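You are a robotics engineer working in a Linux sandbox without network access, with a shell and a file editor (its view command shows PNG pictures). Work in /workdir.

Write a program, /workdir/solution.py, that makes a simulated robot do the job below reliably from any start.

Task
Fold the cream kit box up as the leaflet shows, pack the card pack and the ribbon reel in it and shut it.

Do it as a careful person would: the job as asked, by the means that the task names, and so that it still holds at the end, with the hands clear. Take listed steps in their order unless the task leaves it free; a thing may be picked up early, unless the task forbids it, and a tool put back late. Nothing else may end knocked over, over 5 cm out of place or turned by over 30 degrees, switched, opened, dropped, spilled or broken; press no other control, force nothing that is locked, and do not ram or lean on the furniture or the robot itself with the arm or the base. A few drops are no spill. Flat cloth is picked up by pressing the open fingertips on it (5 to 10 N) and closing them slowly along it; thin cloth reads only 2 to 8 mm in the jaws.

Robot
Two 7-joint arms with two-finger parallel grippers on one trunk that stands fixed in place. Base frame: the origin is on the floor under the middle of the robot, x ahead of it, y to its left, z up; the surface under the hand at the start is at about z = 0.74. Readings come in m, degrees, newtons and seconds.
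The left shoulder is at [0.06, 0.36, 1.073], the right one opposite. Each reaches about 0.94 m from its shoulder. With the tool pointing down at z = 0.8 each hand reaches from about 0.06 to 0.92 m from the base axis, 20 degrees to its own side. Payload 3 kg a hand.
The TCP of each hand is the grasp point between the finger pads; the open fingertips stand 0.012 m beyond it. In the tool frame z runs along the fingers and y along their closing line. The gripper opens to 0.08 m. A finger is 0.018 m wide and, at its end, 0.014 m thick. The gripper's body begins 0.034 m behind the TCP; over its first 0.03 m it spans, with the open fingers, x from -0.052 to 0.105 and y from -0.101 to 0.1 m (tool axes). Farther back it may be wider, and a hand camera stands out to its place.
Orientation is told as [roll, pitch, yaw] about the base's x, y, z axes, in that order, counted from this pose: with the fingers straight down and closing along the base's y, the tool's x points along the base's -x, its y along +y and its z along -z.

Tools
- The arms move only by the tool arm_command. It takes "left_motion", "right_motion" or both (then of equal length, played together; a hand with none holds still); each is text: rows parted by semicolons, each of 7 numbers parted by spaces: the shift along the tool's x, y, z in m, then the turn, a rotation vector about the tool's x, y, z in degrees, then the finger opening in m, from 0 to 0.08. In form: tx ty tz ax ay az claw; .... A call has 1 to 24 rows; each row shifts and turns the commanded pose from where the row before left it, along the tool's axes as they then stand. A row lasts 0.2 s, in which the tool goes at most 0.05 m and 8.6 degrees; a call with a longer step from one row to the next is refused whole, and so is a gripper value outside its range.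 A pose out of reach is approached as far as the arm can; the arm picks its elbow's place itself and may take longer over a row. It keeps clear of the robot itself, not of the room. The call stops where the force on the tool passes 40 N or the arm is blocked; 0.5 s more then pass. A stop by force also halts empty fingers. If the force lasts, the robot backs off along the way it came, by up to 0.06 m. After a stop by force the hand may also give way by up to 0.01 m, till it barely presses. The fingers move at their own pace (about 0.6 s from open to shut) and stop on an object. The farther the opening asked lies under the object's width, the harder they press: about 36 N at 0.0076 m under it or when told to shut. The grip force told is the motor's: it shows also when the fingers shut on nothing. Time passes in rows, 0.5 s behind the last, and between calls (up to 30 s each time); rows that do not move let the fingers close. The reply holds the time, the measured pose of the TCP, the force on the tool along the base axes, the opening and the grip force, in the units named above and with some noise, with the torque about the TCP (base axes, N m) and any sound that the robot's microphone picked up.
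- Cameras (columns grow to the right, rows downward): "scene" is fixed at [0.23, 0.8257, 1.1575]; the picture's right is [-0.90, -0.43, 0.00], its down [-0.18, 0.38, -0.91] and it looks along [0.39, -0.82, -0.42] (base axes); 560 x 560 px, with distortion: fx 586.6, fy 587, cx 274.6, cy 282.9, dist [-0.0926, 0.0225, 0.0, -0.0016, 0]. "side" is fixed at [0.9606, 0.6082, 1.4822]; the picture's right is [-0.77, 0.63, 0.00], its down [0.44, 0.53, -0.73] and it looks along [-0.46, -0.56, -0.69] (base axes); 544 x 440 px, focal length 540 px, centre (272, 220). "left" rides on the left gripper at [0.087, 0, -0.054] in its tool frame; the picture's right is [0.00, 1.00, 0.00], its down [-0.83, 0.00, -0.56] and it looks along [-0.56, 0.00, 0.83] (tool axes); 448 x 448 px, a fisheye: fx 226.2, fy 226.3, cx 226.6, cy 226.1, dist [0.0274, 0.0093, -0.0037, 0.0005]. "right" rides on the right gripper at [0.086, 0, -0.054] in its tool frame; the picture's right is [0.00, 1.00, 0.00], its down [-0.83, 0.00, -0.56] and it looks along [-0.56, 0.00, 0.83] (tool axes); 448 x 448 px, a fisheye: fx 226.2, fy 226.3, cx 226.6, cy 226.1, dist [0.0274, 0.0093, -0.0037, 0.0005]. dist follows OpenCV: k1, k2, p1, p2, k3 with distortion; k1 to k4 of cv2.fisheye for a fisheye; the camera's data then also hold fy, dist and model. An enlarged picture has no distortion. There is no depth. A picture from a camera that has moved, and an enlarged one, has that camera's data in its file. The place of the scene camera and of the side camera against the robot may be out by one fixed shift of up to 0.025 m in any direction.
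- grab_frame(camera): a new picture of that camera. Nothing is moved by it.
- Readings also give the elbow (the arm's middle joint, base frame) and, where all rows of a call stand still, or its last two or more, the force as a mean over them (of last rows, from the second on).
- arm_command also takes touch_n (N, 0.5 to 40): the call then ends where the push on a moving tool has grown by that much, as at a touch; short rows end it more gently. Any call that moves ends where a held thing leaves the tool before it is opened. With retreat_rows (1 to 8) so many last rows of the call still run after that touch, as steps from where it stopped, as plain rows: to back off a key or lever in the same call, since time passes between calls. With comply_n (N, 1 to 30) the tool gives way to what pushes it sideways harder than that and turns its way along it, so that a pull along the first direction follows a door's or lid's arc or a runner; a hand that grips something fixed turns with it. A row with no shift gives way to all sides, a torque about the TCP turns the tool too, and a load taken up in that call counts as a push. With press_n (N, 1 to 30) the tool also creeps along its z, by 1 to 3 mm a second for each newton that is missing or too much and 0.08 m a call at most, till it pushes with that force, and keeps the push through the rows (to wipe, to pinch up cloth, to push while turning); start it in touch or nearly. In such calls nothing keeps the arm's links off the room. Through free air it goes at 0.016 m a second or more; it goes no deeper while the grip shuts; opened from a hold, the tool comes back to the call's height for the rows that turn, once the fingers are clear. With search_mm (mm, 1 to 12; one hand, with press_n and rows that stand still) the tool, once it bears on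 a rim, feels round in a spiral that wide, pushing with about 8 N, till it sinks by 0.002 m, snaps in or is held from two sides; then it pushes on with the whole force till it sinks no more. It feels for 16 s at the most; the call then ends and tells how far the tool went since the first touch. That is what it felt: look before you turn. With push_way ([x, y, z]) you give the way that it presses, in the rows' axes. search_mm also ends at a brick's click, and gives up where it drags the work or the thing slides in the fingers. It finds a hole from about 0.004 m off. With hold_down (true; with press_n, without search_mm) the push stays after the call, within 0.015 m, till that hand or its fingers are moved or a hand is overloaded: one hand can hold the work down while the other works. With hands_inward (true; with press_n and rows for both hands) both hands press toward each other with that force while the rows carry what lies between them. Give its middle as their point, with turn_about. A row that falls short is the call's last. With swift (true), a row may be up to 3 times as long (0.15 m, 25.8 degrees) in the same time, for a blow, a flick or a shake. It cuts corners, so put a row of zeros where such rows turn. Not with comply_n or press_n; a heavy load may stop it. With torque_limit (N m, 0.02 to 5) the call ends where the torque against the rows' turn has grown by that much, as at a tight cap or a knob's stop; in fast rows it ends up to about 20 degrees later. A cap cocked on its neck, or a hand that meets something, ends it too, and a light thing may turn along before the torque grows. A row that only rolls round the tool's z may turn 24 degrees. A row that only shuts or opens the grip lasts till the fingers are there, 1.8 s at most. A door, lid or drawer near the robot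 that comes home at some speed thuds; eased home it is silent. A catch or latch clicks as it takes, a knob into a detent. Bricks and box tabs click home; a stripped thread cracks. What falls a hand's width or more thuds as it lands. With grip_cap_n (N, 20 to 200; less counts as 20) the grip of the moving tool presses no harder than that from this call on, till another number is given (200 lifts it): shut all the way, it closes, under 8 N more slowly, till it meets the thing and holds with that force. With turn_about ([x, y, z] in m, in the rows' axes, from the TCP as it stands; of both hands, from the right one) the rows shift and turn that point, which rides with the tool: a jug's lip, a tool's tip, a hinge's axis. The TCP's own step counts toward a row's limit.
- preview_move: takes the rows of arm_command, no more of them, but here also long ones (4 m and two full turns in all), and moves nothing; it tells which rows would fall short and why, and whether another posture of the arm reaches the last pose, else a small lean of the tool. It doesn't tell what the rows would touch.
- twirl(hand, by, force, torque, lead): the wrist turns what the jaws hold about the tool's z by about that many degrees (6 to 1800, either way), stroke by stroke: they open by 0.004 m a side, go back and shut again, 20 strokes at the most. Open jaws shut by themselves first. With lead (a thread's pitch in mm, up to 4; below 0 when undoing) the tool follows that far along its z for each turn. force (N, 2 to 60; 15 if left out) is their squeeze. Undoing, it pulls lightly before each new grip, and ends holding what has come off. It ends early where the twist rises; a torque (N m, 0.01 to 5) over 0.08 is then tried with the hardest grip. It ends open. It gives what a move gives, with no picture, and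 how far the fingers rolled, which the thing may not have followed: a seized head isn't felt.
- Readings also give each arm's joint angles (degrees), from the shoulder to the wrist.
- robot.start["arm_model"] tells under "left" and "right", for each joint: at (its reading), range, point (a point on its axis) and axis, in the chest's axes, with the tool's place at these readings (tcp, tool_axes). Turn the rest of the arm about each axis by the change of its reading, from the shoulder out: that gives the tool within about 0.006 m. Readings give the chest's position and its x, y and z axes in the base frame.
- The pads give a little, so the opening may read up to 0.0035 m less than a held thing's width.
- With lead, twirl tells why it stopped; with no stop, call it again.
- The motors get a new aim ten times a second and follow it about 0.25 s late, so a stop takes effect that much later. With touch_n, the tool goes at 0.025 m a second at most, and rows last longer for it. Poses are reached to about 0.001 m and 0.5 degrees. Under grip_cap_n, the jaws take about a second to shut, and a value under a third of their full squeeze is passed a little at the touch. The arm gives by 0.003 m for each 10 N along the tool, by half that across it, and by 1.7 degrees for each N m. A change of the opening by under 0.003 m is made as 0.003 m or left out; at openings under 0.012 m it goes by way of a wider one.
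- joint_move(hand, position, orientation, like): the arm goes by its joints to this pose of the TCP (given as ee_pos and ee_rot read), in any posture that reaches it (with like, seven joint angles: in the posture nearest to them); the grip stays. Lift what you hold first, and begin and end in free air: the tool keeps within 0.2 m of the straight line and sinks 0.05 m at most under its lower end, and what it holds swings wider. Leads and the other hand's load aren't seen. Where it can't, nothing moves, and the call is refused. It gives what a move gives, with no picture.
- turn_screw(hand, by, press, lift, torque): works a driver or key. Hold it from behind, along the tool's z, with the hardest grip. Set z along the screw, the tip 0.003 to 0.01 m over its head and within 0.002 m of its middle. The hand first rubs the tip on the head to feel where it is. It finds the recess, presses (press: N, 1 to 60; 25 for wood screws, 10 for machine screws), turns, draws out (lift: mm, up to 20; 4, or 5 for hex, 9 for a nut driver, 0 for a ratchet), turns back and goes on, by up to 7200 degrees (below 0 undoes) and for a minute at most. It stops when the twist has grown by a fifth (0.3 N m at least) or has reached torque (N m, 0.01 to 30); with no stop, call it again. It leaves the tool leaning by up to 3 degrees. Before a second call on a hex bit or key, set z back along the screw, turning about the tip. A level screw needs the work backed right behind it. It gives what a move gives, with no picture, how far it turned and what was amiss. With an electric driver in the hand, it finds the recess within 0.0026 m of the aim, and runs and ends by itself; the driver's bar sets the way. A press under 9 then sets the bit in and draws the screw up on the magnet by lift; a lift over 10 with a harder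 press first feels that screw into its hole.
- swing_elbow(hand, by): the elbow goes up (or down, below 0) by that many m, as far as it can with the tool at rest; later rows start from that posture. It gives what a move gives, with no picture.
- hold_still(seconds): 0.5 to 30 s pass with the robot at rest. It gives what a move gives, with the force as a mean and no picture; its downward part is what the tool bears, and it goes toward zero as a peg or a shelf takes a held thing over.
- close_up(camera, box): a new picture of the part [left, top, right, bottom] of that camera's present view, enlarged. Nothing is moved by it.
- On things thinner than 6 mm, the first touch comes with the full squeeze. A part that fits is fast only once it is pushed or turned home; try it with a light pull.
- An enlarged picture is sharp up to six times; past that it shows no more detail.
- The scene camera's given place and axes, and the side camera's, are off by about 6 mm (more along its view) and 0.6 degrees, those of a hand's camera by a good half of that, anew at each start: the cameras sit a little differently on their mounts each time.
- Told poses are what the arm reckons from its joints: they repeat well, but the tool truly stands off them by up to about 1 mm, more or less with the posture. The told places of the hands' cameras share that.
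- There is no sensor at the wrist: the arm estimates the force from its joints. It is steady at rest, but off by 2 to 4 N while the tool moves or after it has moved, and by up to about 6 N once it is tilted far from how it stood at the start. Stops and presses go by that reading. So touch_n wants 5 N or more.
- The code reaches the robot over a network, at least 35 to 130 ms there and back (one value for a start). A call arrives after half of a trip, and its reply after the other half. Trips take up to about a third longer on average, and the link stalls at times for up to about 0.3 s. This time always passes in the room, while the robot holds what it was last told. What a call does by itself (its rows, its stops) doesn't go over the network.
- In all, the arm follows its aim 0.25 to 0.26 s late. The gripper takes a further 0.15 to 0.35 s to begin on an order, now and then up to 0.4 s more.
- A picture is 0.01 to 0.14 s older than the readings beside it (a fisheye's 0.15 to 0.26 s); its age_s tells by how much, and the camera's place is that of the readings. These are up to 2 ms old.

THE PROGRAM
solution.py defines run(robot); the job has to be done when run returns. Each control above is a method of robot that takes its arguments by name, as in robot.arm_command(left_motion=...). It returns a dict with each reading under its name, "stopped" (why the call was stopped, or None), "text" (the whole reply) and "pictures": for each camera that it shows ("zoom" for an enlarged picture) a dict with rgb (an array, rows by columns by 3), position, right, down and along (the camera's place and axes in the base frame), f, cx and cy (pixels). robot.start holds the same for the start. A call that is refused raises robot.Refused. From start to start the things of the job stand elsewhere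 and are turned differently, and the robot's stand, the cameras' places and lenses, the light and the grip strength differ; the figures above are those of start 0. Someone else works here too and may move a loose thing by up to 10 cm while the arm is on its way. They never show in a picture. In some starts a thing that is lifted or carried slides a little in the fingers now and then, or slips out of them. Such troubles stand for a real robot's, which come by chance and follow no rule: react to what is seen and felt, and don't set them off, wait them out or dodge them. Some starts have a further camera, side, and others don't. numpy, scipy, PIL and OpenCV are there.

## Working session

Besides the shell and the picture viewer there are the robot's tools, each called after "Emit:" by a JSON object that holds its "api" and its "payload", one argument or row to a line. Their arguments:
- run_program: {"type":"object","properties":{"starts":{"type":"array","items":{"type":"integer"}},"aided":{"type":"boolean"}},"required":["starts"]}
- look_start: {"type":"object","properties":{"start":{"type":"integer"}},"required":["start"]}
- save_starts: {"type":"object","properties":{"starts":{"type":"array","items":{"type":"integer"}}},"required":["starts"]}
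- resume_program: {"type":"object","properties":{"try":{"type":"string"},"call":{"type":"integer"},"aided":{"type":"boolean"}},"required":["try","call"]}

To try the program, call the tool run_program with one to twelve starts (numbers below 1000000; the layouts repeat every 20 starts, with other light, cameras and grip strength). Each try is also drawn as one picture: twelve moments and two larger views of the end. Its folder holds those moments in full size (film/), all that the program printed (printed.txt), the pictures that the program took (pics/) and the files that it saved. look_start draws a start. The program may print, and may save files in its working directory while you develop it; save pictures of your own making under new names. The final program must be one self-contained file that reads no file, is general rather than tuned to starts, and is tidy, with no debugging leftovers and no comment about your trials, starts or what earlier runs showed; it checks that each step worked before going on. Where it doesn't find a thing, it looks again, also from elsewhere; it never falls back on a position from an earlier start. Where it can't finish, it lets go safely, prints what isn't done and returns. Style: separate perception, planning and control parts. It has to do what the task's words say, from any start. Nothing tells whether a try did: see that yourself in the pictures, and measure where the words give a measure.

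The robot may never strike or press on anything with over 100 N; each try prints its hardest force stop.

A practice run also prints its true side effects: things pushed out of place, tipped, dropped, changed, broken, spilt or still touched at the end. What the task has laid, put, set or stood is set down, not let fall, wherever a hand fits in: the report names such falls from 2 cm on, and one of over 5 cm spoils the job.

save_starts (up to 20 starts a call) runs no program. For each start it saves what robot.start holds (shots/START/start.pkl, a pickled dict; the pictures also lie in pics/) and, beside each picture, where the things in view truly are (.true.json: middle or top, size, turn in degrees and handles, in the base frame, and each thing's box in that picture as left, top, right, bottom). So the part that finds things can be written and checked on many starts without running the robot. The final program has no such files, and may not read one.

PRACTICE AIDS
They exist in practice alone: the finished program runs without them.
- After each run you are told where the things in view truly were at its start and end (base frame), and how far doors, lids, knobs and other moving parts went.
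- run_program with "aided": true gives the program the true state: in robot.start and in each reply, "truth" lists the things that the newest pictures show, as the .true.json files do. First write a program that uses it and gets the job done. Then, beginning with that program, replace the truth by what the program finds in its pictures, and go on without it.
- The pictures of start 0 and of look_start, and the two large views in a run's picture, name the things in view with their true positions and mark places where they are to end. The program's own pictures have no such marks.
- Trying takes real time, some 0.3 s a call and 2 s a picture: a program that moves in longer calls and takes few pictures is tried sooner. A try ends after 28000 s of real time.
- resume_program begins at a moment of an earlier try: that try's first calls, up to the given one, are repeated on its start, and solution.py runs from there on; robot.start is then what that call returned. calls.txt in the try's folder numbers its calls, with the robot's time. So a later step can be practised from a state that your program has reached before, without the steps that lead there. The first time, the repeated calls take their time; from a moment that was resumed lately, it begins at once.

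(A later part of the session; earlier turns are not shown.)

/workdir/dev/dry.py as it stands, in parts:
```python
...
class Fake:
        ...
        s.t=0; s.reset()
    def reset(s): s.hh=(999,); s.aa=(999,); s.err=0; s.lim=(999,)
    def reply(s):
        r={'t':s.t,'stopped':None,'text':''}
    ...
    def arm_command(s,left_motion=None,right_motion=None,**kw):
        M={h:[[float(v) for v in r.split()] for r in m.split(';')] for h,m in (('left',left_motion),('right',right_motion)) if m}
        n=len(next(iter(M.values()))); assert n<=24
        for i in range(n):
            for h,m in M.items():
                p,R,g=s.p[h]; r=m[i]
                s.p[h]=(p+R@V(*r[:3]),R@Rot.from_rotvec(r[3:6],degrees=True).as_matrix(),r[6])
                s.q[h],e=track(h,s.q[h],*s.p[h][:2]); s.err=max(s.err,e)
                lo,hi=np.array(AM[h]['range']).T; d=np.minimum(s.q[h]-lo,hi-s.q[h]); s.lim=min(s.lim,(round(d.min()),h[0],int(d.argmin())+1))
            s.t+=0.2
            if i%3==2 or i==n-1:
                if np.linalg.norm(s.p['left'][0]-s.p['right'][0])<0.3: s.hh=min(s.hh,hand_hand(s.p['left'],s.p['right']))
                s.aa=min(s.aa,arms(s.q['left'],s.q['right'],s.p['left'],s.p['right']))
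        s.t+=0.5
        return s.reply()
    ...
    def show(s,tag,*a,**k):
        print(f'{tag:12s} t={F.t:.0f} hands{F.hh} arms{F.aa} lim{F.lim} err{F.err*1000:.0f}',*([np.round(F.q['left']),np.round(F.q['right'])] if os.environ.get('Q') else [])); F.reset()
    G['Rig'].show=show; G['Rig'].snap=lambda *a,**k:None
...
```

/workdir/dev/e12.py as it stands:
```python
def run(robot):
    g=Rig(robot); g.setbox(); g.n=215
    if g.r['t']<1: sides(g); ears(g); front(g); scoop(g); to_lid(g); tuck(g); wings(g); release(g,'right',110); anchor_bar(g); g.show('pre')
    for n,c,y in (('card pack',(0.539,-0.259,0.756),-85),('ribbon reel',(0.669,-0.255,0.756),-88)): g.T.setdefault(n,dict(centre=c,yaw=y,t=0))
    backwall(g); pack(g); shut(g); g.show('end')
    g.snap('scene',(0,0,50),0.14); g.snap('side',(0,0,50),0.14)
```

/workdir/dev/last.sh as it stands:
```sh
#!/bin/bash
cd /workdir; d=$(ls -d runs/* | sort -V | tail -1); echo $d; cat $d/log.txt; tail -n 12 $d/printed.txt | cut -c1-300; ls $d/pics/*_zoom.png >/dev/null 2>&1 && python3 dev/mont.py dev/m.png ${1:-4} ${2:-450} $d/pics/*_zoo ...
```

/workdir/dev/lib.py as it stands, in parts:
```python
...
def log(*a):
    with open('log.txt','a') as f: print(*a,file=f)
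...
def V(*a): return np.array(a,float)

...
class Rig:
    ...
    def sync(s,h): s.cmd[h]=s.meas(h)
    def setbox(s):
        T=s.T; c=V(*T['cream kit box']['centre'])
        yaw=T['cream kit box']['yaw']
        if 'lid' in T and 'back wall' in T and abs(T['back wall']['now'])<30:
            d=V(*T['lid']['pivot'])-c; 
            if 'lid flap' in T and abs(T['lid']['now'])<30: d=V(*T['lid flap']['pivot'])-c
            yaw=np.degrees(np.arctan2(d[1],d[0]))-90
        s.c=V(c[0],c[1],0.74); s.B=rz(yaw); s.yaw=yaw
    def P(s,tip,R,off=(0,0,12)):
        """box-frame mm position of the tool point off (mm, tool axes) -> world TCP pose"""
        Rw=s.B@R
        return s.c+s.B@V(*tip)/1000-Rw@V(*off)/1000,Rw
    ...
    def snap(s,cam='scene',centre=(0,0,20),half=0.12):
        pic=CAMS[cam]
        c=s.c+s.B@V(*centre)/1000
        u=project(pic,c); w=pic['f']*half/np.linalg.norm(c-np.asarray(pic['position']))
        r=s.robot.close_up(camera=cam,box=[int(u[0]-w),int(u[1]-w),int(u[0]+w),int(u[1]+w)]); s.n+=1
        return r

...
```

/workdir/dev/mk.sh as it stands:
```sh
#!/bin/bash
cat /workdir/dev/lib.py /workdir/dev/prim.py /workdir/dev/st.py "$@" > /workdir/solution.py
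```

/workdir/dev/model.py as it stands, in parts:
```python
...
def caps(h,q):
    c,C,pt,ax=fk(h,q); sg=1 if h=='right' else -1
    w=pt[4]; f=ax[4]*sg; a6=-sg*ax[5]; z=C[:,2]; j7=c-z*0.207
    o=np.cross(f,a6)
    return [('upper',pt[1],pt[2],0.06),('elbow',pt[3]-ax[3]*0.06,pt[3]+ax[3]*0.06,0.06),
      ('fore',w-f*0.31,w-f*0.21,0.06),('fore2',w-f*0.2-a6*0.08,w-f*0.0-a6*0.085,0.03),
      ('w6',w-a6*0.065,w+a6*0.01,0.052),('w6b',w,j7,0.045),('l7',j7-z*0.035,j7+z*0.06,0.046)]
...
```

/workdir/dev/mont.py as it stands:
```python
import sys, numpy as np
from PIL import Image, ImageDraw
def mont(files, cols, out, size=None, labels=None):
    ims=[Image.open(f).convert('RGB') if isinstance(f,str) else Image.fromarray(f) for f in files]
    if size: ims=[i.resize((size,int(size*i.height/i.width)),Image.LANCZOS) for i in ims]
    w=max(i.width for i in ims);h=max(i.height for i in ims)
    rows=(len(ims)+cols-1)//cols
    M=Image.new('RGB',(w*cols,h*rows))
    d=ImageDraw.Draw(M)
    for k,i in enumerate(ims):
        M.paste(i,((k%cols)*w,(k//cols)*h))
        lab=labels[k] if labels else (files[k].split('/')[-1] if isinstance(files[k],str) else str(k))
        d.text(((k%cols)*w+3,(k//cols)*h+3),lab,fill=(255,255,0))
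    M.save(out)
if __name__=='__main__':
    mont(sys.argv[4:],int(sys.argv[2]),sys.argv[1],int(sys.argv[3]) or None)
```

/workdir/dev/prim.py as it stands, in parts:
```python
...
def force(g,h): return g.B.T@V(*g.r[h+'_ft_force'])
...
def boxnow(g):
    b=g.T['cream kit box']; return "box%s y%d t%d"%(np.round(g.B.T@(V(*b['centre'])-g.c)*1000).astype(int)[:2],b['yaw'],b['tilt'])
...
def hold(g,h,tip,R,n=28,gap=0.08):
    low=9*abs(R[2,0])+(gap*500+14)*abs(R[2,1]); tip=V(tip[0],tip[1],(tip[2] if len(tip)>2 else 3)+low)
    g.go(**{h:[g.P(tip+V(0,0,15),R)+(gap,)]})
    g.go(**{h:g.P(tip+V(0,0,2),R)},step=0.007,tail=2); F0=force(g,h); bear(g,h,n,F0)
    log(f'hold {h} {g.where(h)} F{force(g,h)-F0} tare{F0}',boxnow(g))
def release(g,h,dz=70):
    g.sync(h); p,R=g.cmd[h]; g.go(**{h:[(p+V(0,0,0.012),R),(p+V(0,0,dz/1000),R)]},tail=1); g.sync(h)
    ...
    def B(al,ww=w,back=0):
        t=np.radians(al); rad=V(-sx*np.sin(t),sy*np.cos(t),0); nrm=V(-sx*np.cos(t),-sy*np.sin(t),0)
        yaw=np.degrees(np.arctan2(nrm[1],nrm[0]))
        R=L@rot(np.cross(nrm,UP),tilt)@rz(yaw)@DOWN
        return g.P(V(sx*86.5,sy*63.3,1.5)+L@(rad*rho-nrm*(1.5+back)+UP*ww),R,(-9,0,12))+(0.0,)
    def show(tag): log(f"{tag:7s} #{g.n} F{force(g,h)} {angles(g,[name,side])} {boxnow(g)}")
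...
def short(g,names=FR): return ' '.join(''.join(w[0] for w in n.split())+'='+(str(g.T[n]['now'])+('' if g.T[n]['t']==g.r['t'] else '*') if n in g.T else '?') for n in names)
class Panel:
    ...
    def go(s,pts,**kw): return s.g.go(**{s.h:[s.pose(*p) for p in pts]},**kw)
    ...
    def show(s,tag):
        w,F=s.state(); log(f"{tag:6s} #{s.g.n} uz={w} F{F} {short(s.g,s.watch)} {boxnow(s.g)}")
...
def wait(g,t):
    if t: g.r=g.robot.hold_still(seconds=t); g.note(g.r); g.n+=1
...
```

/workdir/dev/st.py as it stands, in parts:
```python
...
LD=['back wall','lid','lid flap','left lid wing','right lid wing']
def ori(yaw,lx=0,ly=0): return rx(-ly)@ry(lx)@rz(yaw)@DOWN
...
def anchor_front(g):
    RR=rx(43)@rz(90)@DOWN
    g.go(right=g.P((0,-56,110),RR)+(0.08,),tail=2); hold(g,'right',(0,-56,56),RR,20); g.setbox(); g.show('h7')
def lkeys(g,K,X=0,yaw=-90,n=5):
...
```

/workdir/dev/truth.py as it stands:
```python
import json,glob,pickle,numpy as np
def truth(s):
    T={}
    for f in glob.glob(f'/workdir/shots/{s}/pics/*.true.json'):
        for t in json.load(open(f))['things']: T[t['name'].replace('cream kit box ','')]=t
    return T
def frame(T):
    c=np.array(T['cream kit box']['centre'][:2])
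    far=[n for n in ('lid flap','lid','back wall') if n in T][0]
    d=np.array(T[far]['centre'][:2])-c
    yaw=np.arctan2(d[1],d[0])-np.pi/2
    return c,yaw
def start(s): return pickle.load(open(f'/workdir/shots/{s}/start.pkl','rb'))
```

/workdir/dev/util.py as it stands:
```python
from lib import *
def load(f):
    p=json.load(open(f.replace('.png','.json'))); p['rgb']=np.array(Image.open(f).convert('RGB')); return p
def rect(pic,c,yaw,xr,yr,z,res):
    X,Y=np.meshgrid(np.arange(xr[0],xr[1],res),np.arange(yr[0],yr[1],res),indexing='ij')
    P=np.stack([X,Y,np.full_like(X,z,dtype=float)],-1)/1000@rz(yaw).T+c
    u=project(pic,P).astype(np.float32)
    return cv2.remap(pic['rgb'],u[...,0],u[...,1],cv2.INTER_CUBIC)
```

```bash
cd /workdir; cat > dev/e13.py <<'E'
def run(robot):
    g=Rig(robot); g.setbox(); g.n=259
    anchor_front(g)
    lkeys(g,[(38,2,103,48),(50,8,90,45),(70,10,80,25),(90,20,70,12),(90,36,70,12),(90,49,70,14)]); wait(g,4)
    g.sync('right'); p,R=g.cmd['right']; g.go(right=[(p+V(0,0,0.003),R),(p+g.B@V(0,-0.05,0.01),R)],step=0.01,tail=1); log('off',short(g,LD),boxnow(g))
    RR=ori(90,0,-12); Q=lambda Y,z:g.P((-105,Y,z),RR,(-9,0,12))+(0.08,)
    g.go(right=[Q(-110,62),Q(-72,62)],tail=1); log('ramp',short(g,LD),boxnow(g),force(g,'right'))
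    lkeys(g,[(90,49,70,14),(90,58,70,14)],X=15)
    g.go(right=[Q(-56,62)],step=0.005,tail=1); log('ramp',short(g,LD),boxnow(g),force(g,'right'))
    lkeys(g,[(90,58,70,14),(90,65,70,14),(90,70,70,14),(90,76,70,14)],X=15)
    g.snap('scene',(0,0,60),0.14); g.snap('side',(0,0,60),0.14)
    g.go(right=[Q(-110,64),g.P((0,-200,150),ori(90))],tail=1); log('off',short(g,LD),boxnow(g))
    lkeys(g,[(90,76,70,14),(90,84,85,6),(90,89,90,0),(90,92,90,0)],X=15); wait(g,10); log(short(g,LD),g.r.get('heard'))
    release(g,'left',100); log(short(g,LD)); wait(g,10); log(short(g,LD)); g.go(left=g.P((0,300,200),ori(-90))); g.show('end')
    g.snap('scene',(0,0,50),0.14); g.snap('side',(0,0,50),0.14)
E
dev/mk.sh dev/e13.py
```

```text
(no output)
```

Emit:
{"api": "resume_program", "payload": {
  "try": "040_start16",
  "call": 259,
  "aided": true
}}

```text
start 16: the program ran to its end; ended at 629 s after 14 calls; force stops 0; side effects: kitbox roll is still touched; kitbox lid is still touched; picture: runs/042_start16/film.png
truly, at the start (base frame, m): cream kit box middle [0.537, 0.017, 0.741], turned 4.0 degrees; card pack middle [0.539, -0.259, 0.756], turned -85.0 degrees; cream kit box inside top [0.536, 0.019, 0.743], turned 4.0 degrees; ribbon reel middle [0.669, -0.255, 0.756], turned -88.0 degrees; cream kit box right back ear middle [0.643, 0.117, 0.741], turned to 0.0 degrees (shut 90.0, open 0.0); cream kit box right lid wing middle [0.625, 0.208, 0.741], turned to 0.0 degrees (shut 90.0, open 0.0); cream kit box right side middle [0.649, 0.025, 0.741], turned to -0.0 degrees (shut 90.0, open 0.0); cream kit box back wall middle [0.53, 0.11, 0.741], turned to -0.0 degrees (shut 90.0, open 0.0); cream kit box lid middle [0.524, 0.198, 0.741],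 turned to -0.0 degrees (shut 90.0, open 0.0); leaflet middle [0.888, -0.013, 0.873], turned -93.0 degrees; cream kit box right front ear middle [0.656, -0.067, 0.741], turned to -0.0 degrees (shut 90.0, open 0.0); cream kit box lid flap middle [0.519, 0.281, 0.741], turned to 0.0 degrees (shut 90.0, open 0.0); goods board middle [0.609, -0.257, 0.744], turned -88.0 degrees; cream kit box left back ear middle [0.417, 0.102, 0.741], turned to 0.0 degrees (shut 90.0, open 0.0); cream kit box front wall middle [0.543, -0.076, 0.741], turned to -0.0 degrees (shut 90.0, open 0.0); cream kit box left lid wing middle [0.423, 0.194, 0.741], turned to 0.0 degrees (shut 90.0, open 0.0)
truly, at the end (base frame, m): cream kit box middle [0.54, -0.027, 0.741], turned 5.0 degrees; card pack middle [0.563, -0.02, 0.751], turned 5.0 degrees; cream kit box inside top [0.539, -0.026, 0.743], turned 5.0 degrees; ribbon reel middle [0.504, -0.025, 0.751], turned -85.0 degrees; cream kit box wall top middle [0.545, -0.091, 0.795], turned to 78.9 degrees (shut 90.0, open 0.0); cream kit box lid middle [0.535, 0.024, 0.851], turned to 32.6 degrees (shut 90.0, open 0.0); cream kit box inner wall middle [0.545, -0.087, 0.77], turned to 100.1 degrees (shut 90.0, open 0.0); cream kit box front wall middle [0.545, -0.094, 0.768], turned to 89.6 degrees (shut 90.0, open 0.0); cream kit box lid flap middle [0.539, -0.021, 0.901], turned to 81.8 degrees (shut 90.0, open 0.0); cream kit box back wall middle [0.534, 0.044, 0.768], turned to 80.4 degrees (shut 90.0, open 0.0); cream kit box right lid wing middle [0.62, 0.012, 0.846], turned to 85.5 degrees (shut 90.0, open 0.0); cream kit box left lid wing middle [0.454, -0.002, 0.846], turned to 87.6 degrees (shut 90.0, open 0.0); cream kit box right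 back ear middle [0.592, 0.041, 0.769], turned to 88.8 degrees (shut 90.0, open 0.0); cream kit box left back ear middle [0.477, 0.031, 0.769], turned to 88.8 degrees (shut 90.0, open 0.0); cream kit box left side middle [0.453, -0.035, 0.768], turned to 88.7 degrees (shut 90.0, open 0.0); cream kit box right side middle [0.626, -0.02, 0.768], turned to 88.7 degrees (shut 90.0, open 0.0)
truly, parts that move: cream kit box right back ear turns from 90 (shut) to 0 (open) degrees: 0 at the start, 0 to 90.1 on the way, 88.8 at the end; cream kit box right lid wing turns from 90 (shut) to 0 (open) degrees: 0 at the start, 0 to 85.5 on the way, 85.5 at the end; cream kit box right side turns from 90 (shut) to 0 (open) degrees: -0 at the start, -0 to 88.7 on the way, 88.7 at the end; cream kit box back wall turns from 90 (shut) to 0 (open) degrees: -0 at the start, -0 to 90.5 on the way, 80.4 at the end; cream kit box lid turns from 90 (shut) to 0 (open) degrees: -0 at the start, -0 to 47.5 on the way, 32.6 at the end; cream kit box right front ear turns from 90 (shut) to 0 (open) degrees: -0 at the start, -0 to -0 on the way, -0 at the end; cream kit box lid flap turns from 90 (shut) to 0 (open) degrees: 0 at the start, 0 to 81.8 on the way, 81.8 at the end; cream kit box left back ear turns from 90 (shut) to 0 (open) degrees: 0 at the start, 0 to 90.1 on the way, 88.8 at the end
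```

```bash
cd /workdir; dev/last.sh 4 450 | grep -v "^up[0-9]\|^in \|pre \[" | cut -c1-190
```

```text
runs/042_start16
hold right [ -0.9 -56.2  62.7] F[ 0.2  2.3 22.7] tare[ 1.6 -0.2 -1.4] box[0 0] y5 t0
h7         #264 t=612 R [ -0.9 -56.2  62.7] e[0. 0. 0.] F[ 1.8  2.1 21.3] box[0 0 2] y5 t0
[50  8 90] #265 F[ 0.4  2.5 -0.5] bw=49.9 l=7.1 lf=81.8 llw=87.6 rlw=83.7 box[0 0] y5 t0
[70 10 80] #266 F[-1.1  1.5 -1.2] bw=69.6 l=8.8 lf=81.8 llw=87.6 rlw=83.7 box[0 0] y5 t0
[90 20 70] #267 F[-2.3  1.5  0.2] bw=90.5 l=17.4 lf=81.8 llw=87.6 rlw=83.7 box[0 0] y5 t1
[90 36 70] #268 F[-1.6  2.5  0.7] bw=90.5 l=33.9 lf=81.8 llw=87.6 rlw=83.7 box[0 0] y5 t1
[90 49 70] #269 F[-1.   2.8  0. ] bw=90.5 l=47.4 lf=81.8 llw=87.6 rlw=85.5 box[0 0] y5 t0
ABORT stopped in row 8 (right hand): the arm was blocked (forearm on something outside); the commanded pose is now the measured one [18.2, 22.6, 14.8, 128.4, 15.1, 21.8, -67.0] [-49.7, 67.0,
abort      #271 t=628 L [-0.4 23.6 98.6] e[-0.4  0.2 -0.9] F[-0.4  2.7 -0.6] R [  -2.9 -100.4   62.5] e[ -1.9   6.4 -10. ] F[1.2 0.9 0.2] box[ -1 -41   1] y5 t0
```

```bash
cd /workdir; grep ABORT runs/042*/log.txt | cut -c150-
```

```text
, 128.4, 15.1, 21.8, -67.0] [-49.7, 67.0, 61.3, 129.8, -39.6, 18.9, -63.4]
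```

View /workdir/runs/042_start16/film.png

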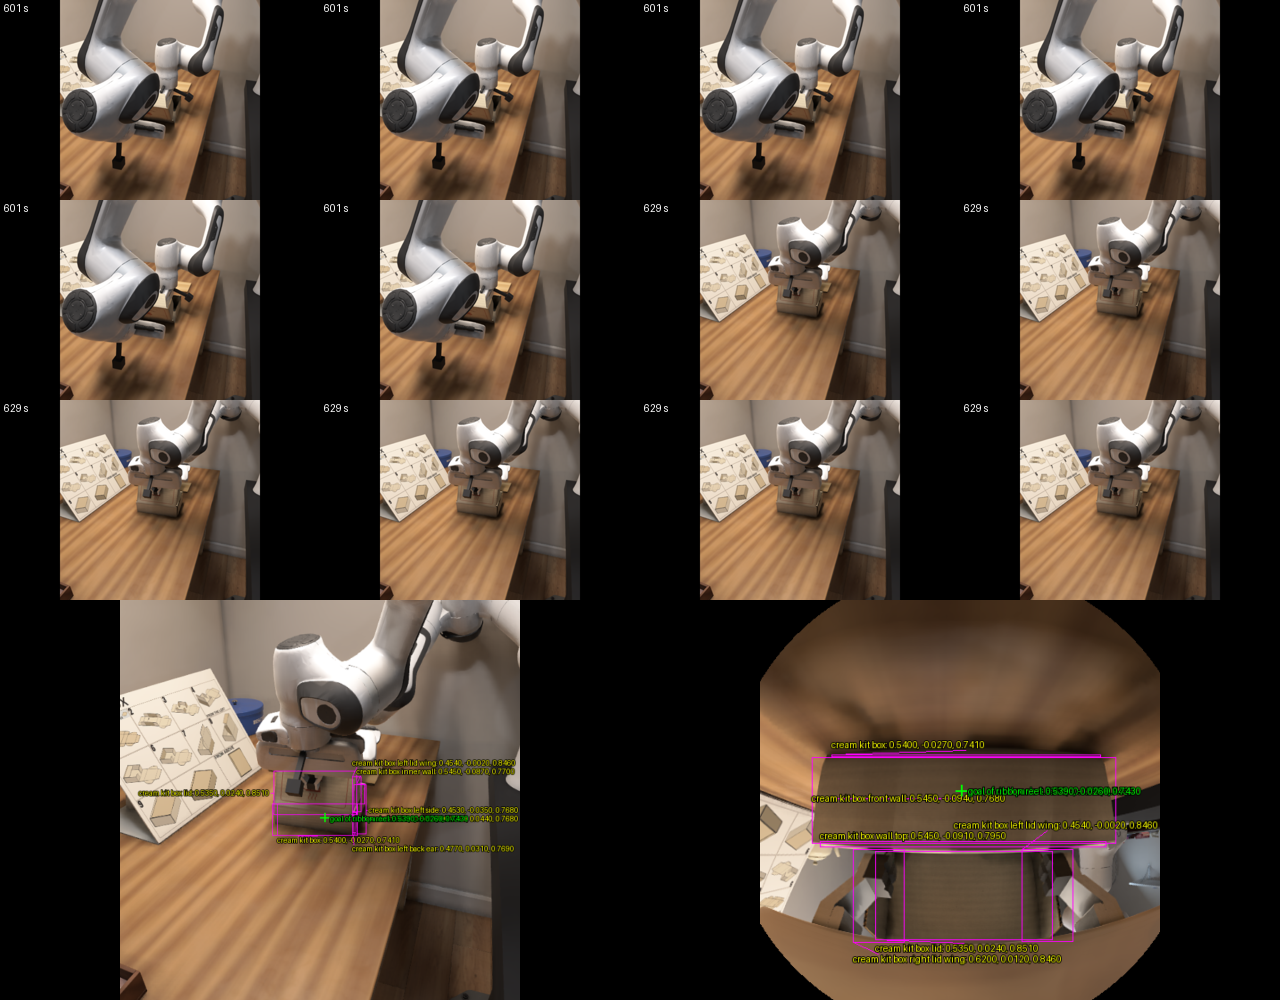

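```bash
cd /workdir/dev; python3 - <<'E'
from model import *
np.set_printoptions(precision=3)
for n,a,b,r in caps('right',[-49.7, 67.0, 61.3, 129.8, -39.6, 18.9, -63.4]): print(n,a,b,r)
print(AM['right']['range'])
T=TR.truth(16)
for k,t in T.items():
    if 'pivot' not in t: print(k,t.get('centre'),t.get('size'))
E
```

```text
upper [ 0.06  -0.36   1.073] [ 0.248 -0.582  1.196] 0.06
elbow [ 0.305 -0.581  1.112] [ 0.322 -0.513  1.208] 0.06
fore [ 0.41  -0.512  1.118] [ 0.432 -0.434  1.059] 0.06
fore2 [ 0.394 -0.377  1.102] [ 0.437 -0.219  0.987] 0.03
w6 [ 0.447 -0.231  0.975] [ 0.485 -0.277  0.929] 0.052
w6b [ 0.48  -0.271  0.935] [ 0.556 -0.236  0.962] 0.045
l7 [ 0.558 -0.26   0.988] [ 0.552 -0.195  0.918] 0.046
[[-164.0, 164.0], [-99.0, 99.0], [-164.0, 164.0], [6.0, 174.0], [-164.0, 164.0], [-33.0, 179.0], [-209.0, 119.0]]
cream kit box [0.537, 0.017, 0.741] [0.173, 0.133, 0.003]
card pack [0.539, -0.259, 0.756] [0.055, 0.09, 0.016]
inside None [0.146, 0.096]
ribbon reel [0.669, -0.255, 0.756] [0.052, 0.052, 0.016]
leaflet [0.888, -0.013, 0.873] [0.42, 0.193, 0.265]
goods board [0.609, -0.257, 0.744] [0.12, 0.3, 0.008]
```

View /workdir/dev/m.png

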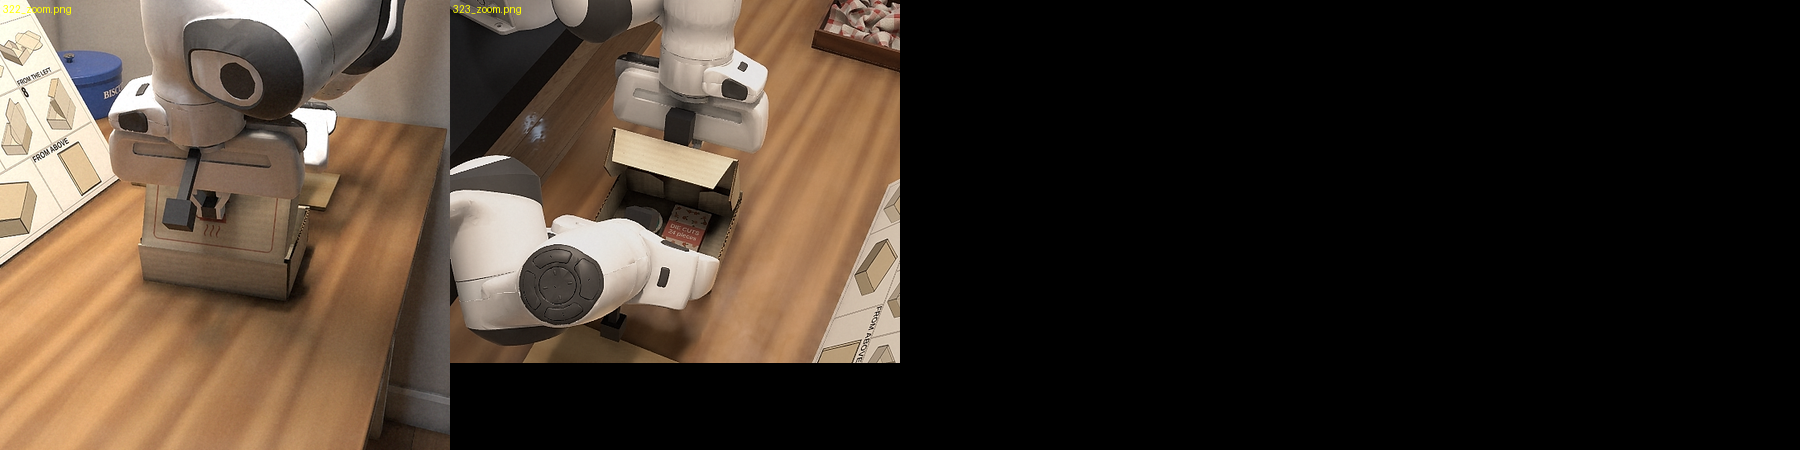

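```bash
cd /workdir/dev; python3 - <<'E'
from util import *
import mont
ims=[]
for s in range(20):
    p=load(f'/workdir/shots/{s}/pics/000_right.png')
    im=rect(p,V(0,0,0.74),0,(200,900),(-1000,-200),0,3.2).copy()
    for y in (-500,-600,-700,-800): 
        u=int((y+1000)/3.2); cv2.line(im,(u,0),(u,12),(0,255,0),1); cv2.putText(im,str(-y//100),(u-3,24),0,0.4,(0,255,0),1)
    ims.append(im)
mont.mont(ims,7,'m.png')
E
```

```text
(no output)
```

View /workdir/dev/m.png

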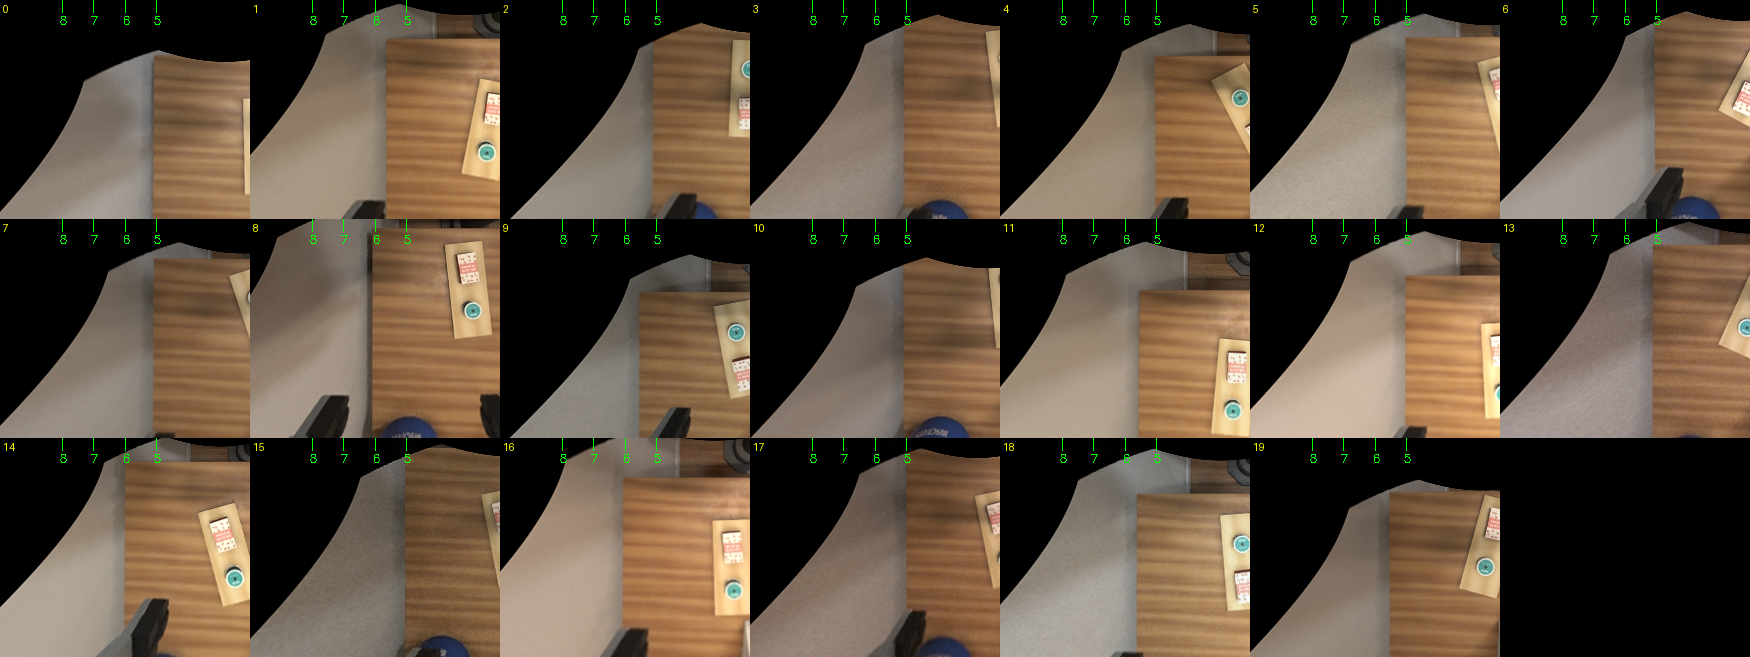

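```bash
cd /workdir; ls runs/042_start16 runs/042_start16/pics | head -20; grep -h ABORT runs/*/log.txt | sed 's/.*measured one//' | tail -8; python3 - <<'E'
s=open('/workdir/dev/dry.py').read()
s=s.replace("s.lim=(999,)\n","s.lim=(999,); s.wall=9\n")
s=s.replace("            s.t+=0.2\n","            s.t+=0.2; s.wall=min(s.wall,min(min(a[1],b[1])-r for n,a,b,r in caps('right',s.q['right'])))\n")
s=s.replace("err{F.err*1000:.0f}'","err{F.err*1000:.0f} wall{F.wall:.2f}'")
open('/workdir/dev/dry.py','w').write(s)
E
dev/mk.sh dev/e12.py; Q=1 python3 dev/dry.py 16 | cut -c1-14,60-
```

```text
runs/042_start16:
calls.txt
film
film.png
log.txt
pics
printed.txt
solution.py

runs/042_start16/pics:
322_zoom.json
322_zoom.png
323_zoom.json
323_zoom.png
ABORT None [12.9, 38.8, 14.5, 113.0, 36.3, 20.6, 84.3] [51.4, 31.7, -10.9, 127.4, 2.6, 19.7, -54.8]
 [4.8, 29.3, 34.3, 134.6, 88.5, 8.3, 36.9] [0.7, 46.9, 35.0, 99.6, -28.8, 51.0, 45.8]
 [-4.1, 31.9, 23.7, 132.6, 66.9, 17.3, 45.3] [21.5, 30.2, 12.2, 119.9, -10.1, 29.9, 35.8]
 [6.6, 30.4, 9.3, 131.4, 80.4, 30.8, 32.8] [-7.6, 11.9, 43.0, 151.8, -23.1, 21.1, -36.6]
 [13.9, 15.0, 14.5, 132.7, 15.3, 26.7, -70.5] [-28.4, 48.1, 51.5, 127.1, -30.8, 17.0, -54.0]
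 [15.6, 20.9, 16.2, 129.7, 17.4, 22.1, -70.4] [-31.6, 51.3, 53.8, 127.2, -30.4, 16.2, -57.0]
 [11.6, 25.3, 21.2, 129.3, 21.6, 17.0, -75.2] [-43.3, 67.7, 60.4, 127.2, -39.6, 16.0, -60.1]
 [18.2, 22.6, 14.8, 128.4, 15.1, 21.8, -67.0] [-49.7, 67.0, 61.3, 129.8, -39.6, 18.9, -63.4]
h1           tbar') lim(26, 'r', 4) err0 wall-0.47 [ 16.  36.  14. 123.  85.  23.  39.] [  7.  10.  13. 133.  -3.  38.  18.]
chain        t'bar') lim(41, 'r', 4) err0 wall-0.44 [ 16.  36.  14. 123.  85.  23.  39.] [ 11.  25.   9. 131. -13.  25.  26.]
right side   t6') lim(39, 'r', 2) err0 wall-0.46 [ 16.  36.  14. 123.  85.  23.  39.] [  3.  48.  26.  88. -25.  50. -56.]
left side    tilot') lim(22, 'r', 4) err0 wall-0.46 [ 16.  36.  14. 123.  85.  23.  39.] [ -4.  11.  40. 152. -20.  21. -40.]
h3           t 'pilot') lim(41, 'l', 4) err0 wall-0.43 [  7.  31.   9. 131.  82.  30.  31.] [ -4.  11.  40. 152. -20.  21. -40.]
sweepL       t 'l7') lim(26, 'r', 4) err0 wall-0.42 [  7.  31.   9. 131.  82.  30.  31.] [ 10.  23.  37. 133. -27.  31. -25.]
sweepR       t, 'l7') lim(32, 'r', 2) err0 wall-0.42 [  7.  31.   9. 131.  82.  30.  31.] [ 14.  56.  29.  74. -28.  58. -47.]
ear          t, 'bar') lim(36, 'r', 2) err0 wall-0.47 [  7.  31.   9. 131.  82.  30.  31.] [-12.  43.  42. 105. -30.  51. -95.]
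ear          t', 'l7') lim(25, 'r', 4) err0 wall-0.47 [  7.  31.   9. 131.  82.  30.  31.] [ -7.  19.  35. 141. -35.  19.  11.]
h4           tw6', 'block') lim(35, 'r', 4) err0 wall-0.52 [  7.  31.   9. 131.  82.  30.  31.] [-21.  47.  40. 125. -40.  17. -47.]
ear          t, 'l7') lim(36, 'l', 4) err0 wall-0.52 [   0.   31.   23.  114.   -9.   42. -103.] [-21.  47.  40. 125. -40.  17. -47.]
ear          t, 'l7') lim(21, 'l', 4) err0 wall-0.52 [  5.  13.  23. 147. -26.  15.  11.] [-21.  47.  40. 125. -40.  17. -47.]
pinch        t, 'l7') lim(28, 'l', 4) err0 wall-0.52 [ -3.  33.  43. 135.  84.   3.  41.] [-21.  47.  40. 125. -40.  17. -47.]
ready        t', 'l7') lim(45, 'r', 4) err0 wall-0.53 [ -3.  33.  43. 135.  84.   3.  41.] [-30.  40.  51. 129. -34.  24. -49.]
h5           tw6') lim(32, 'l', 4) err0 wall-0.58 [ -8.  22.  16. 120.  -9.  39.  18.] [ 48.  45.  -2. 110. -52.   0.  38.]
far wing     t 'pilot') lim(52, 'l', 2) err0 wall-0.42 [-12.  36.  22. 105.   1.  54.  13.] [ 48.  45.  -2. 110. -52.   0.  38.]
h6           t, 'l7') lim(34, 'r', 6) err0 wall-0.42 [-19.  42.  22. 113.  24.  54.  14.] [ 15.  48.  51. 104. -46.  53. -97.]
near wing    t'l7') lim(41, 'r', 2) err0 wall-0.42 [-19.  42.  22. 113.  24.  54.  14.] [ 19.  41.  40. 112. -62.  31. -83.]
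h7           tpilot') lim(37, 'l', 4) err0 wall-0.42 [-27.  15.  29. 137. -15.  31. -72.] [ 24.  52.  25.  99. -42.  25. -18.]
flap         t 'l7') lim(40, 'l', 4) err0 wall-0.42 [-47.  28.  47. 132.  -0.  36. -90.] [ 24.  52.  25.  99. -42.  25. -18.]
anchor       t', 'l7') lim(43, 'r', 6) err0 wall-0.50 [-47.  28.  47. 132.  -0.  36. -90.] [-12.  54.  41. 120. -28.  10. -53.]
pre          tll9.00 [-47.  28.  47. 132.  -0.  36. -90.] [-12.  54.  41. 120. -28.  10. -53.]
behind       t, 'l7') lim(27, 'l', 4) err0 wall-0.47 [ -20.   24.   23.  139.   60.   30. -142.] [-12.  54.  41. 120. -28.  10. -53.]
back         tk', 'l7') lim(35, 'l', 4) err0 wall-0.47 [  9.  15.  19. 133.  12.  27. -69.] [-12.  54.  41. 120. -28.  10. -53.]
lid up       tk', 'l7') lim(34, 'l', 4) err0 wall-0.47 [ -31.   18.   28.  140.   63.   46. -145.] [-12.  54.  41. 120. -28.  10. -53.]
packed       tock', 'l7') lim(34, 'r', 4) err0 wall-0.50 [ -31.   18.   28.  140.   63.   46. -145.] [ -2.  40.  43. 107. -36.  47. -34.]
packed       t 'bar') lim(52, 'r', 4) err0 wall-0.50 [ -31.   18.   28.  140.   63.   46. -145.] [  9.  28.  31. 120. -23.  38.  52.]
h7           t', 'bar') lim(30, 'r', 2) err0 wall-0.63 [ -31.   18.   28.  140.   63.   46. -145.] [-43.  69.  60. 127. -48.  16. -53.]
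end          t', 'block') lim(29, 'r', 2) err0 wall-0.65 [ 15.  -5.  -9. 144.  -1.  41. -80.] [-51.  34.  72. 130. -45.  48. -43.]
```

```bash
cd /workdir; python3 - <<'E'
s=open('dev/e13.py').read()
s=s.replace("    anchor_front(g)\n","""    g.go(right=g.P((0,-56,110),ori(90,0,-25))+(0.08,),tail=2); log(g.r['right_joint angles'],g.r['right_elbow'])
    g.r=robot.swing_elbow(hand='right',by=0.2); log(g.r['right_joint angles'],g.r['right_elbow'],g.r['text'][:200]); g.sync('right')
    anchor_front(g); log(g.r['right_joint angles'],g.r['right_elbow'])
""")
s=s.replace("(p+V(0,0,0.003),R),(p+g.B@V(0,-0.05,0.01),R)","(p+V(0,0,0.012),R),(p+g.B@V(0,-0.04,0.014),R)").replace("log('off',short(g,LD),boxnow(g))\n    RR","log('off',short(g,LD),boxnow(g)); g.sync('right')\n    RR")
open('dev/e13.py','w').write(s)
E
dev/mk.sh dev/e13.py
```

```text
(no output)
```

Emit:
{"api": "resume_program", "payload": {
  "try": "040_start16",
  "call": 259,
  "aided": true
}}

```text
start 16: the program ran to its end; ended at 643 s after 22 calls; force stops 1, the hardest at 40 N; side effects: kitbox lid is still touched; kitbox flap is still touched; picture: runs/043_start16/film.png
truly, at the start (base frame, m): cream kit box middle [0.537, 0.017, 0.741], turned 4.0 degrees; card pack middle [0.539, -0.259, 0.756], turned -85.0 degrees; cream kit box inside top [0.536, 0.019, 0.743], turned 4.0 degrees; ribbon reel middle [0.669, -0.255, 0.756], turned -88.0 degrees; cream kit box right back ear middle [0.643, 0.117, 0.741], turned to 0.0 degrees (shut 90.0, open 0.0); cream kit box right lid wing middle [0.625, 0.208, 0.741], turned to 0.0 degrees (shut 90.0, open 0.0); cream kit box right side middle [0.649, 0.025, 0.741], turned to -0.0 degrees (shut 90.0, open 0.0); cream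 kit box back wall middle [0.53, 0.11, 0.741], turned to -0.0 degrees (shut 90.0, open 0.0); cream kit box lid middle [0.524, 0.198, 0.741], turned to -0.0 degrees (shut 90.0, open 0.0); leaflet middle [0.888, -0.013, 0.873], turned -93.0 degrees; cream kit box right front ear middle [0.656, -0.067, 0.741], turned to -0.0 degrees (shut 90.0, open 0.0); cream kit box lid flap middle [0.519, 0.281, 0.741], turned to 0.0 degrees (shut 90.0, open 0.0); goods board middle [0.609, -0.257, 0.744], turned -88.0 degrees; cream kit box left back ear middle [0.417, 0.102, 0.741], turned to 0.0 degrees (shut 90.0, open 0.0); cream kit box front wall middle [0.543, -0.076, 0.741], turned to -0.0 degrees (shut 90.0, open 0.0); cream kit box left lid wing middle [0.423, 0.194, 0.741], turned to 0.0 degrees (shut 90.0, open 0.0)
truly, at the end (base frame, m): cream kit box middle [0.55, -0.004, 0.741], turned 2.0 degrees; card pack middle [0.571, 0.0, 0.751], turned 2.0 degrees; cream kit box inside top [0.549, -0.003, 0.743], turned 2.0 degrees; ribbon reel middle [0.512, -0.002, 0.751], turned -88.0 degrees; cream kit box lid middle [0.549, 0.009, 0.826], turned to 59.2 degrees (shut 90.0, open 0.0); cream kit box left lid wing middle [0.467, -0.007, 0.81], turned to 87.5 degrees (shut 90.0, open 0.0); cream kit box back wall middle [0.547, 0.062, 0.768], turned to 90.5 degrees (shut 90.0, open 0.0); cream kit box left side middle [0.462, -0.007, 0.768], turned to 88.7 degrees (shut 90.0, open 0.0); cream kit box lid flap middle [0.551, -0.046, 0.835], turned to 116.8 degrees (shut 90.0, open 0.0); cream kit box right lid wing middle [0.633, -0.001, 0.81], turned to 86.9 degrees (shut 90.0, open 0.0); cream kit box right back ear middle [0.605, 0.061, 0.769], turned to 90.0 degrees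 (shut 90.0, open 0.0); cream kit box left back ear middle [0.49, 0.057, 0.769], turned to 90.0 degrees (shut 90.0, open 0.0); cream kit box wall top middle [0.552, -0.068, 0.795], turned to 78.5 degrees (shut 90.0, open 0.0); cream kit box right side middle [0.637, -0.001, 0.768], turned to 88.7 degrees (shut 90.0, open 0.0); cream kit box inner wall middle [0.552, -0.064, 0.77], turned to 100.6 degrees (shut 90.0, open 0.0); cream kit box front wall middle [0.552, -0.071, 0.768], turned to 89.6 degrees (shut 90.0, open 0.0)
truly, parts that move: cream kit box right back ear turns from 90 (shut) to 0 (open) degrees: 0 at the start, 0 to 90.1 on the way, 90 at the end; cream kit box right lid wing turns from 90 (shut) to 0 (open) degrees: 0 at the start, 0 to 86.9 on the way, 86.9 at the end; cream kit box right side turns from 90 (shut) to 0 (open) degrees: -0 at the start, -0 to 88.7 on the way, 88.7 at the end; cream kit box back wall turns from 90 (shut) to 0 (open) degrees: -0 at the start, -0 to 90.5 on the way, 90.5 at the end; cream kit box lid turns from 90 (shut) to 0 (open) degrees: -0 at the start, -0 to 59.3 on the way, 59.2 at the end; cream kit box right front ear turns from 90 (shut) to 0 (open) degrees: -0 at the start, -0 to -0 on the way, -0 at the end; cream kit box lid flap turns from 90 (shut) to 0 (open) degrees: 0 at the start, 0 to 117.1 on the way, 116.8 at the end; cream kit box left back ear turns from 90 (shut) to 0 (open) degrees: 0 at the start, 0 to 90.1 on the way, 90 at the end
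```

```bash
cd /workdir; dev/last.sh 4 450 | grep -v "^up[0-9]\|^in \|pre \[" | cut -c1-290
```

```text
runs/043_start16
[-31.8, 41.8, 58.1, 128.0, -26.4, 23.1, -54.3] [0.3041, -0.4292, 1.279]
[7.4, 23.1, 23.5, 127.3, 34.5, 25.0, -97.2] [0.2479, -0.3019, 1.3341] t: 608.0
left_ee_pos: [0.5106, 0.2847, 0.8469]
left_ee_rot: [0.0, -48.0, -84.4]
left_ft_force: [-0.8, 2.3, -1.3]
left_ft_torque: [-0.25, 0.05, 0.19]
left_finger_gap: 0.0
left_gripper_force: 27.1
left_
hold right [ -0.3 -56.2  62.4] F[ 0.2  1.  19.7] tare[ 1.9  1.  -0.5] box[0 0] y5 t0
h7         #265 t=615 R [ -0.3 -56.2  62.4] e[0. 0. 0.] F[ 2.1  2.  19.2] box[0 0 2] y5 t0
[-7.5, 35.1, 35.3, 124.4, 61.0, 25.3, -130.6] [0.3009, -0.3439, 1.2928]
[50  8 90] #266 F[-0.7  3.1 -0.9] bw=49.6 l=7.1 lf=81.8 llw=87.6 rlw=83.7 box[0 0] y5 t0
[70 10 80] #267 F[ 0.5  1.8 -1.1] bw=69.3 l=8.8 lf=81.8 llw=87.6 rlw=83.7 box[0 0] y5 t1
[90 20 70] #268 F[-1.1  2.7  0.6] bw=90.5 l=17.1 lf=81.8 llw=87.6 rlw=83.7 box[0 0] y5 t1
[90 36 70] #269 F[-1.9  1.9  0. ] bw=90.5 l=33.2 lf=81.8 llw=87.6 rlw=83.7 box[0 0] y5 t2
[90 49 70] #270 F[-0.6  2.3  0.5] bw=90.5 l=47.3 lf=81.8 llw=87.6 rlw=85.5 box[0 0] y5 t1
off bw=90.5 l=43.4 lf=81.8 llw=87.6 rlw=85.5 box[ 0 -8] y5 t0
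ramp bw=90.4 l=42.1 lf=81.8 llw=87.6 rlw=85.5 box[  0 -10] y5 t0 [ 0.3 -0.6 -0.5]
[90 58 70] #274 F[-0.2  2.2  1.3] bw=90.5 l=48.3 lf=81.8 llw=87.6 rlw=85.7 box[ 11 -15] y5 t0
ramp bw=90.5 l=46.2 lf=101.3 llw=87.6 rlw=85.7 box[ 12 -16] y4 t0 [ 0.2 -3.2 -1.8]
[90 65 70] #276 F[-2.8  6.9 13.4] bw=90.5 l=50.4 lf=108.7 llw=87.5 rlw=86.3 box[ 11 -18] y4 t0
[90 70 70] #277 F[-4.7 10.1 20.3] bw=90.5 l=51.4 lf=109.2 llw=87.5 rlw=86.5 box[ 12 -19] y3 t0
ABORT stopped in row 5 (left hand): the force on the tool passed its limit at 40 N (the readings are from after the stop); the commanded pose is now the measured one [18.7, 27.7, 14.3, 123.5, 13.7, 21.6, -66.6] [23.3, 18.9, 14.7, 142.7, 25.4, 14.6, -81.3]
abort      #278 t=643 L [16.5  9.4 80.7] e[1.5 1.8 9.8] F[-2.1  0.8  0.5] R [-104.9  -65.7   58. ] e[ 0.3 -0.9 -2.2] F[ 1.2 -0.7  0.2] box[ 10 -19   1] y2 t0
```

```bash
cd /workdir; cat > dev/e13.py <<'E'
def run(robot):
    g=Rig(robot); g.setbox(); g.n=259
    RR=ori(90,0,-14); tip=(-107,-63.5,56)
    g.go(right=g.P((-107,-63.5,110),RR)+(0.08,),tail=2); hold(g,'right',tip,RR,25); g.setbox(); g.show('h7')
    lkeys(g,[(38,2,103,48),(50,8,95,45),(70,10,90,25),(90,20,88,12),(90,36,80,12),(90,49,70,14),(90,58,70,14),(90,65,70,14),(90,70,70,14),(90,76,70,14)],X=-35)
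    g.snap('scene',(0,0,60),0.14); g.snap('side',(0,0,60),0.14)
    lkeys(g,[(90,76,70,14),(90,82,70,14)],X=-35); wait(g,5)
    g.sync('right'); p,R=g.cmd['right']; g.go(right=[(p+V(0,0,0.010),R),(p+g.B@V(0,-0.04,0.014),R)],step=0.01,tail=1); log('off',short(g,LD),boxnow(g)); g.sync('right')
    g.go(right=[g.P((0,-200,150),ori(90))],tail=1); log('off',short(g,LD),boxnow(g))
    lkeys(g,[(90,82,70,14),(90,89,70,10),(90,93,70,10)],X=-35); wait(g,10); log(short(g,LD),g.r.get('heard'))
    release(g,'left',100); log(short(g,LD)); wait(g,10); log(short(g,LD)); g.go(left=g.P((0,300,200),ori(-90))); g.show('end')
    g.snap('scene',(0,0,50),0.14); g.snap('side',(0,0,50),0.14)
E
dev/mk.sh dev/e13.py
```

```text
(no output)
```

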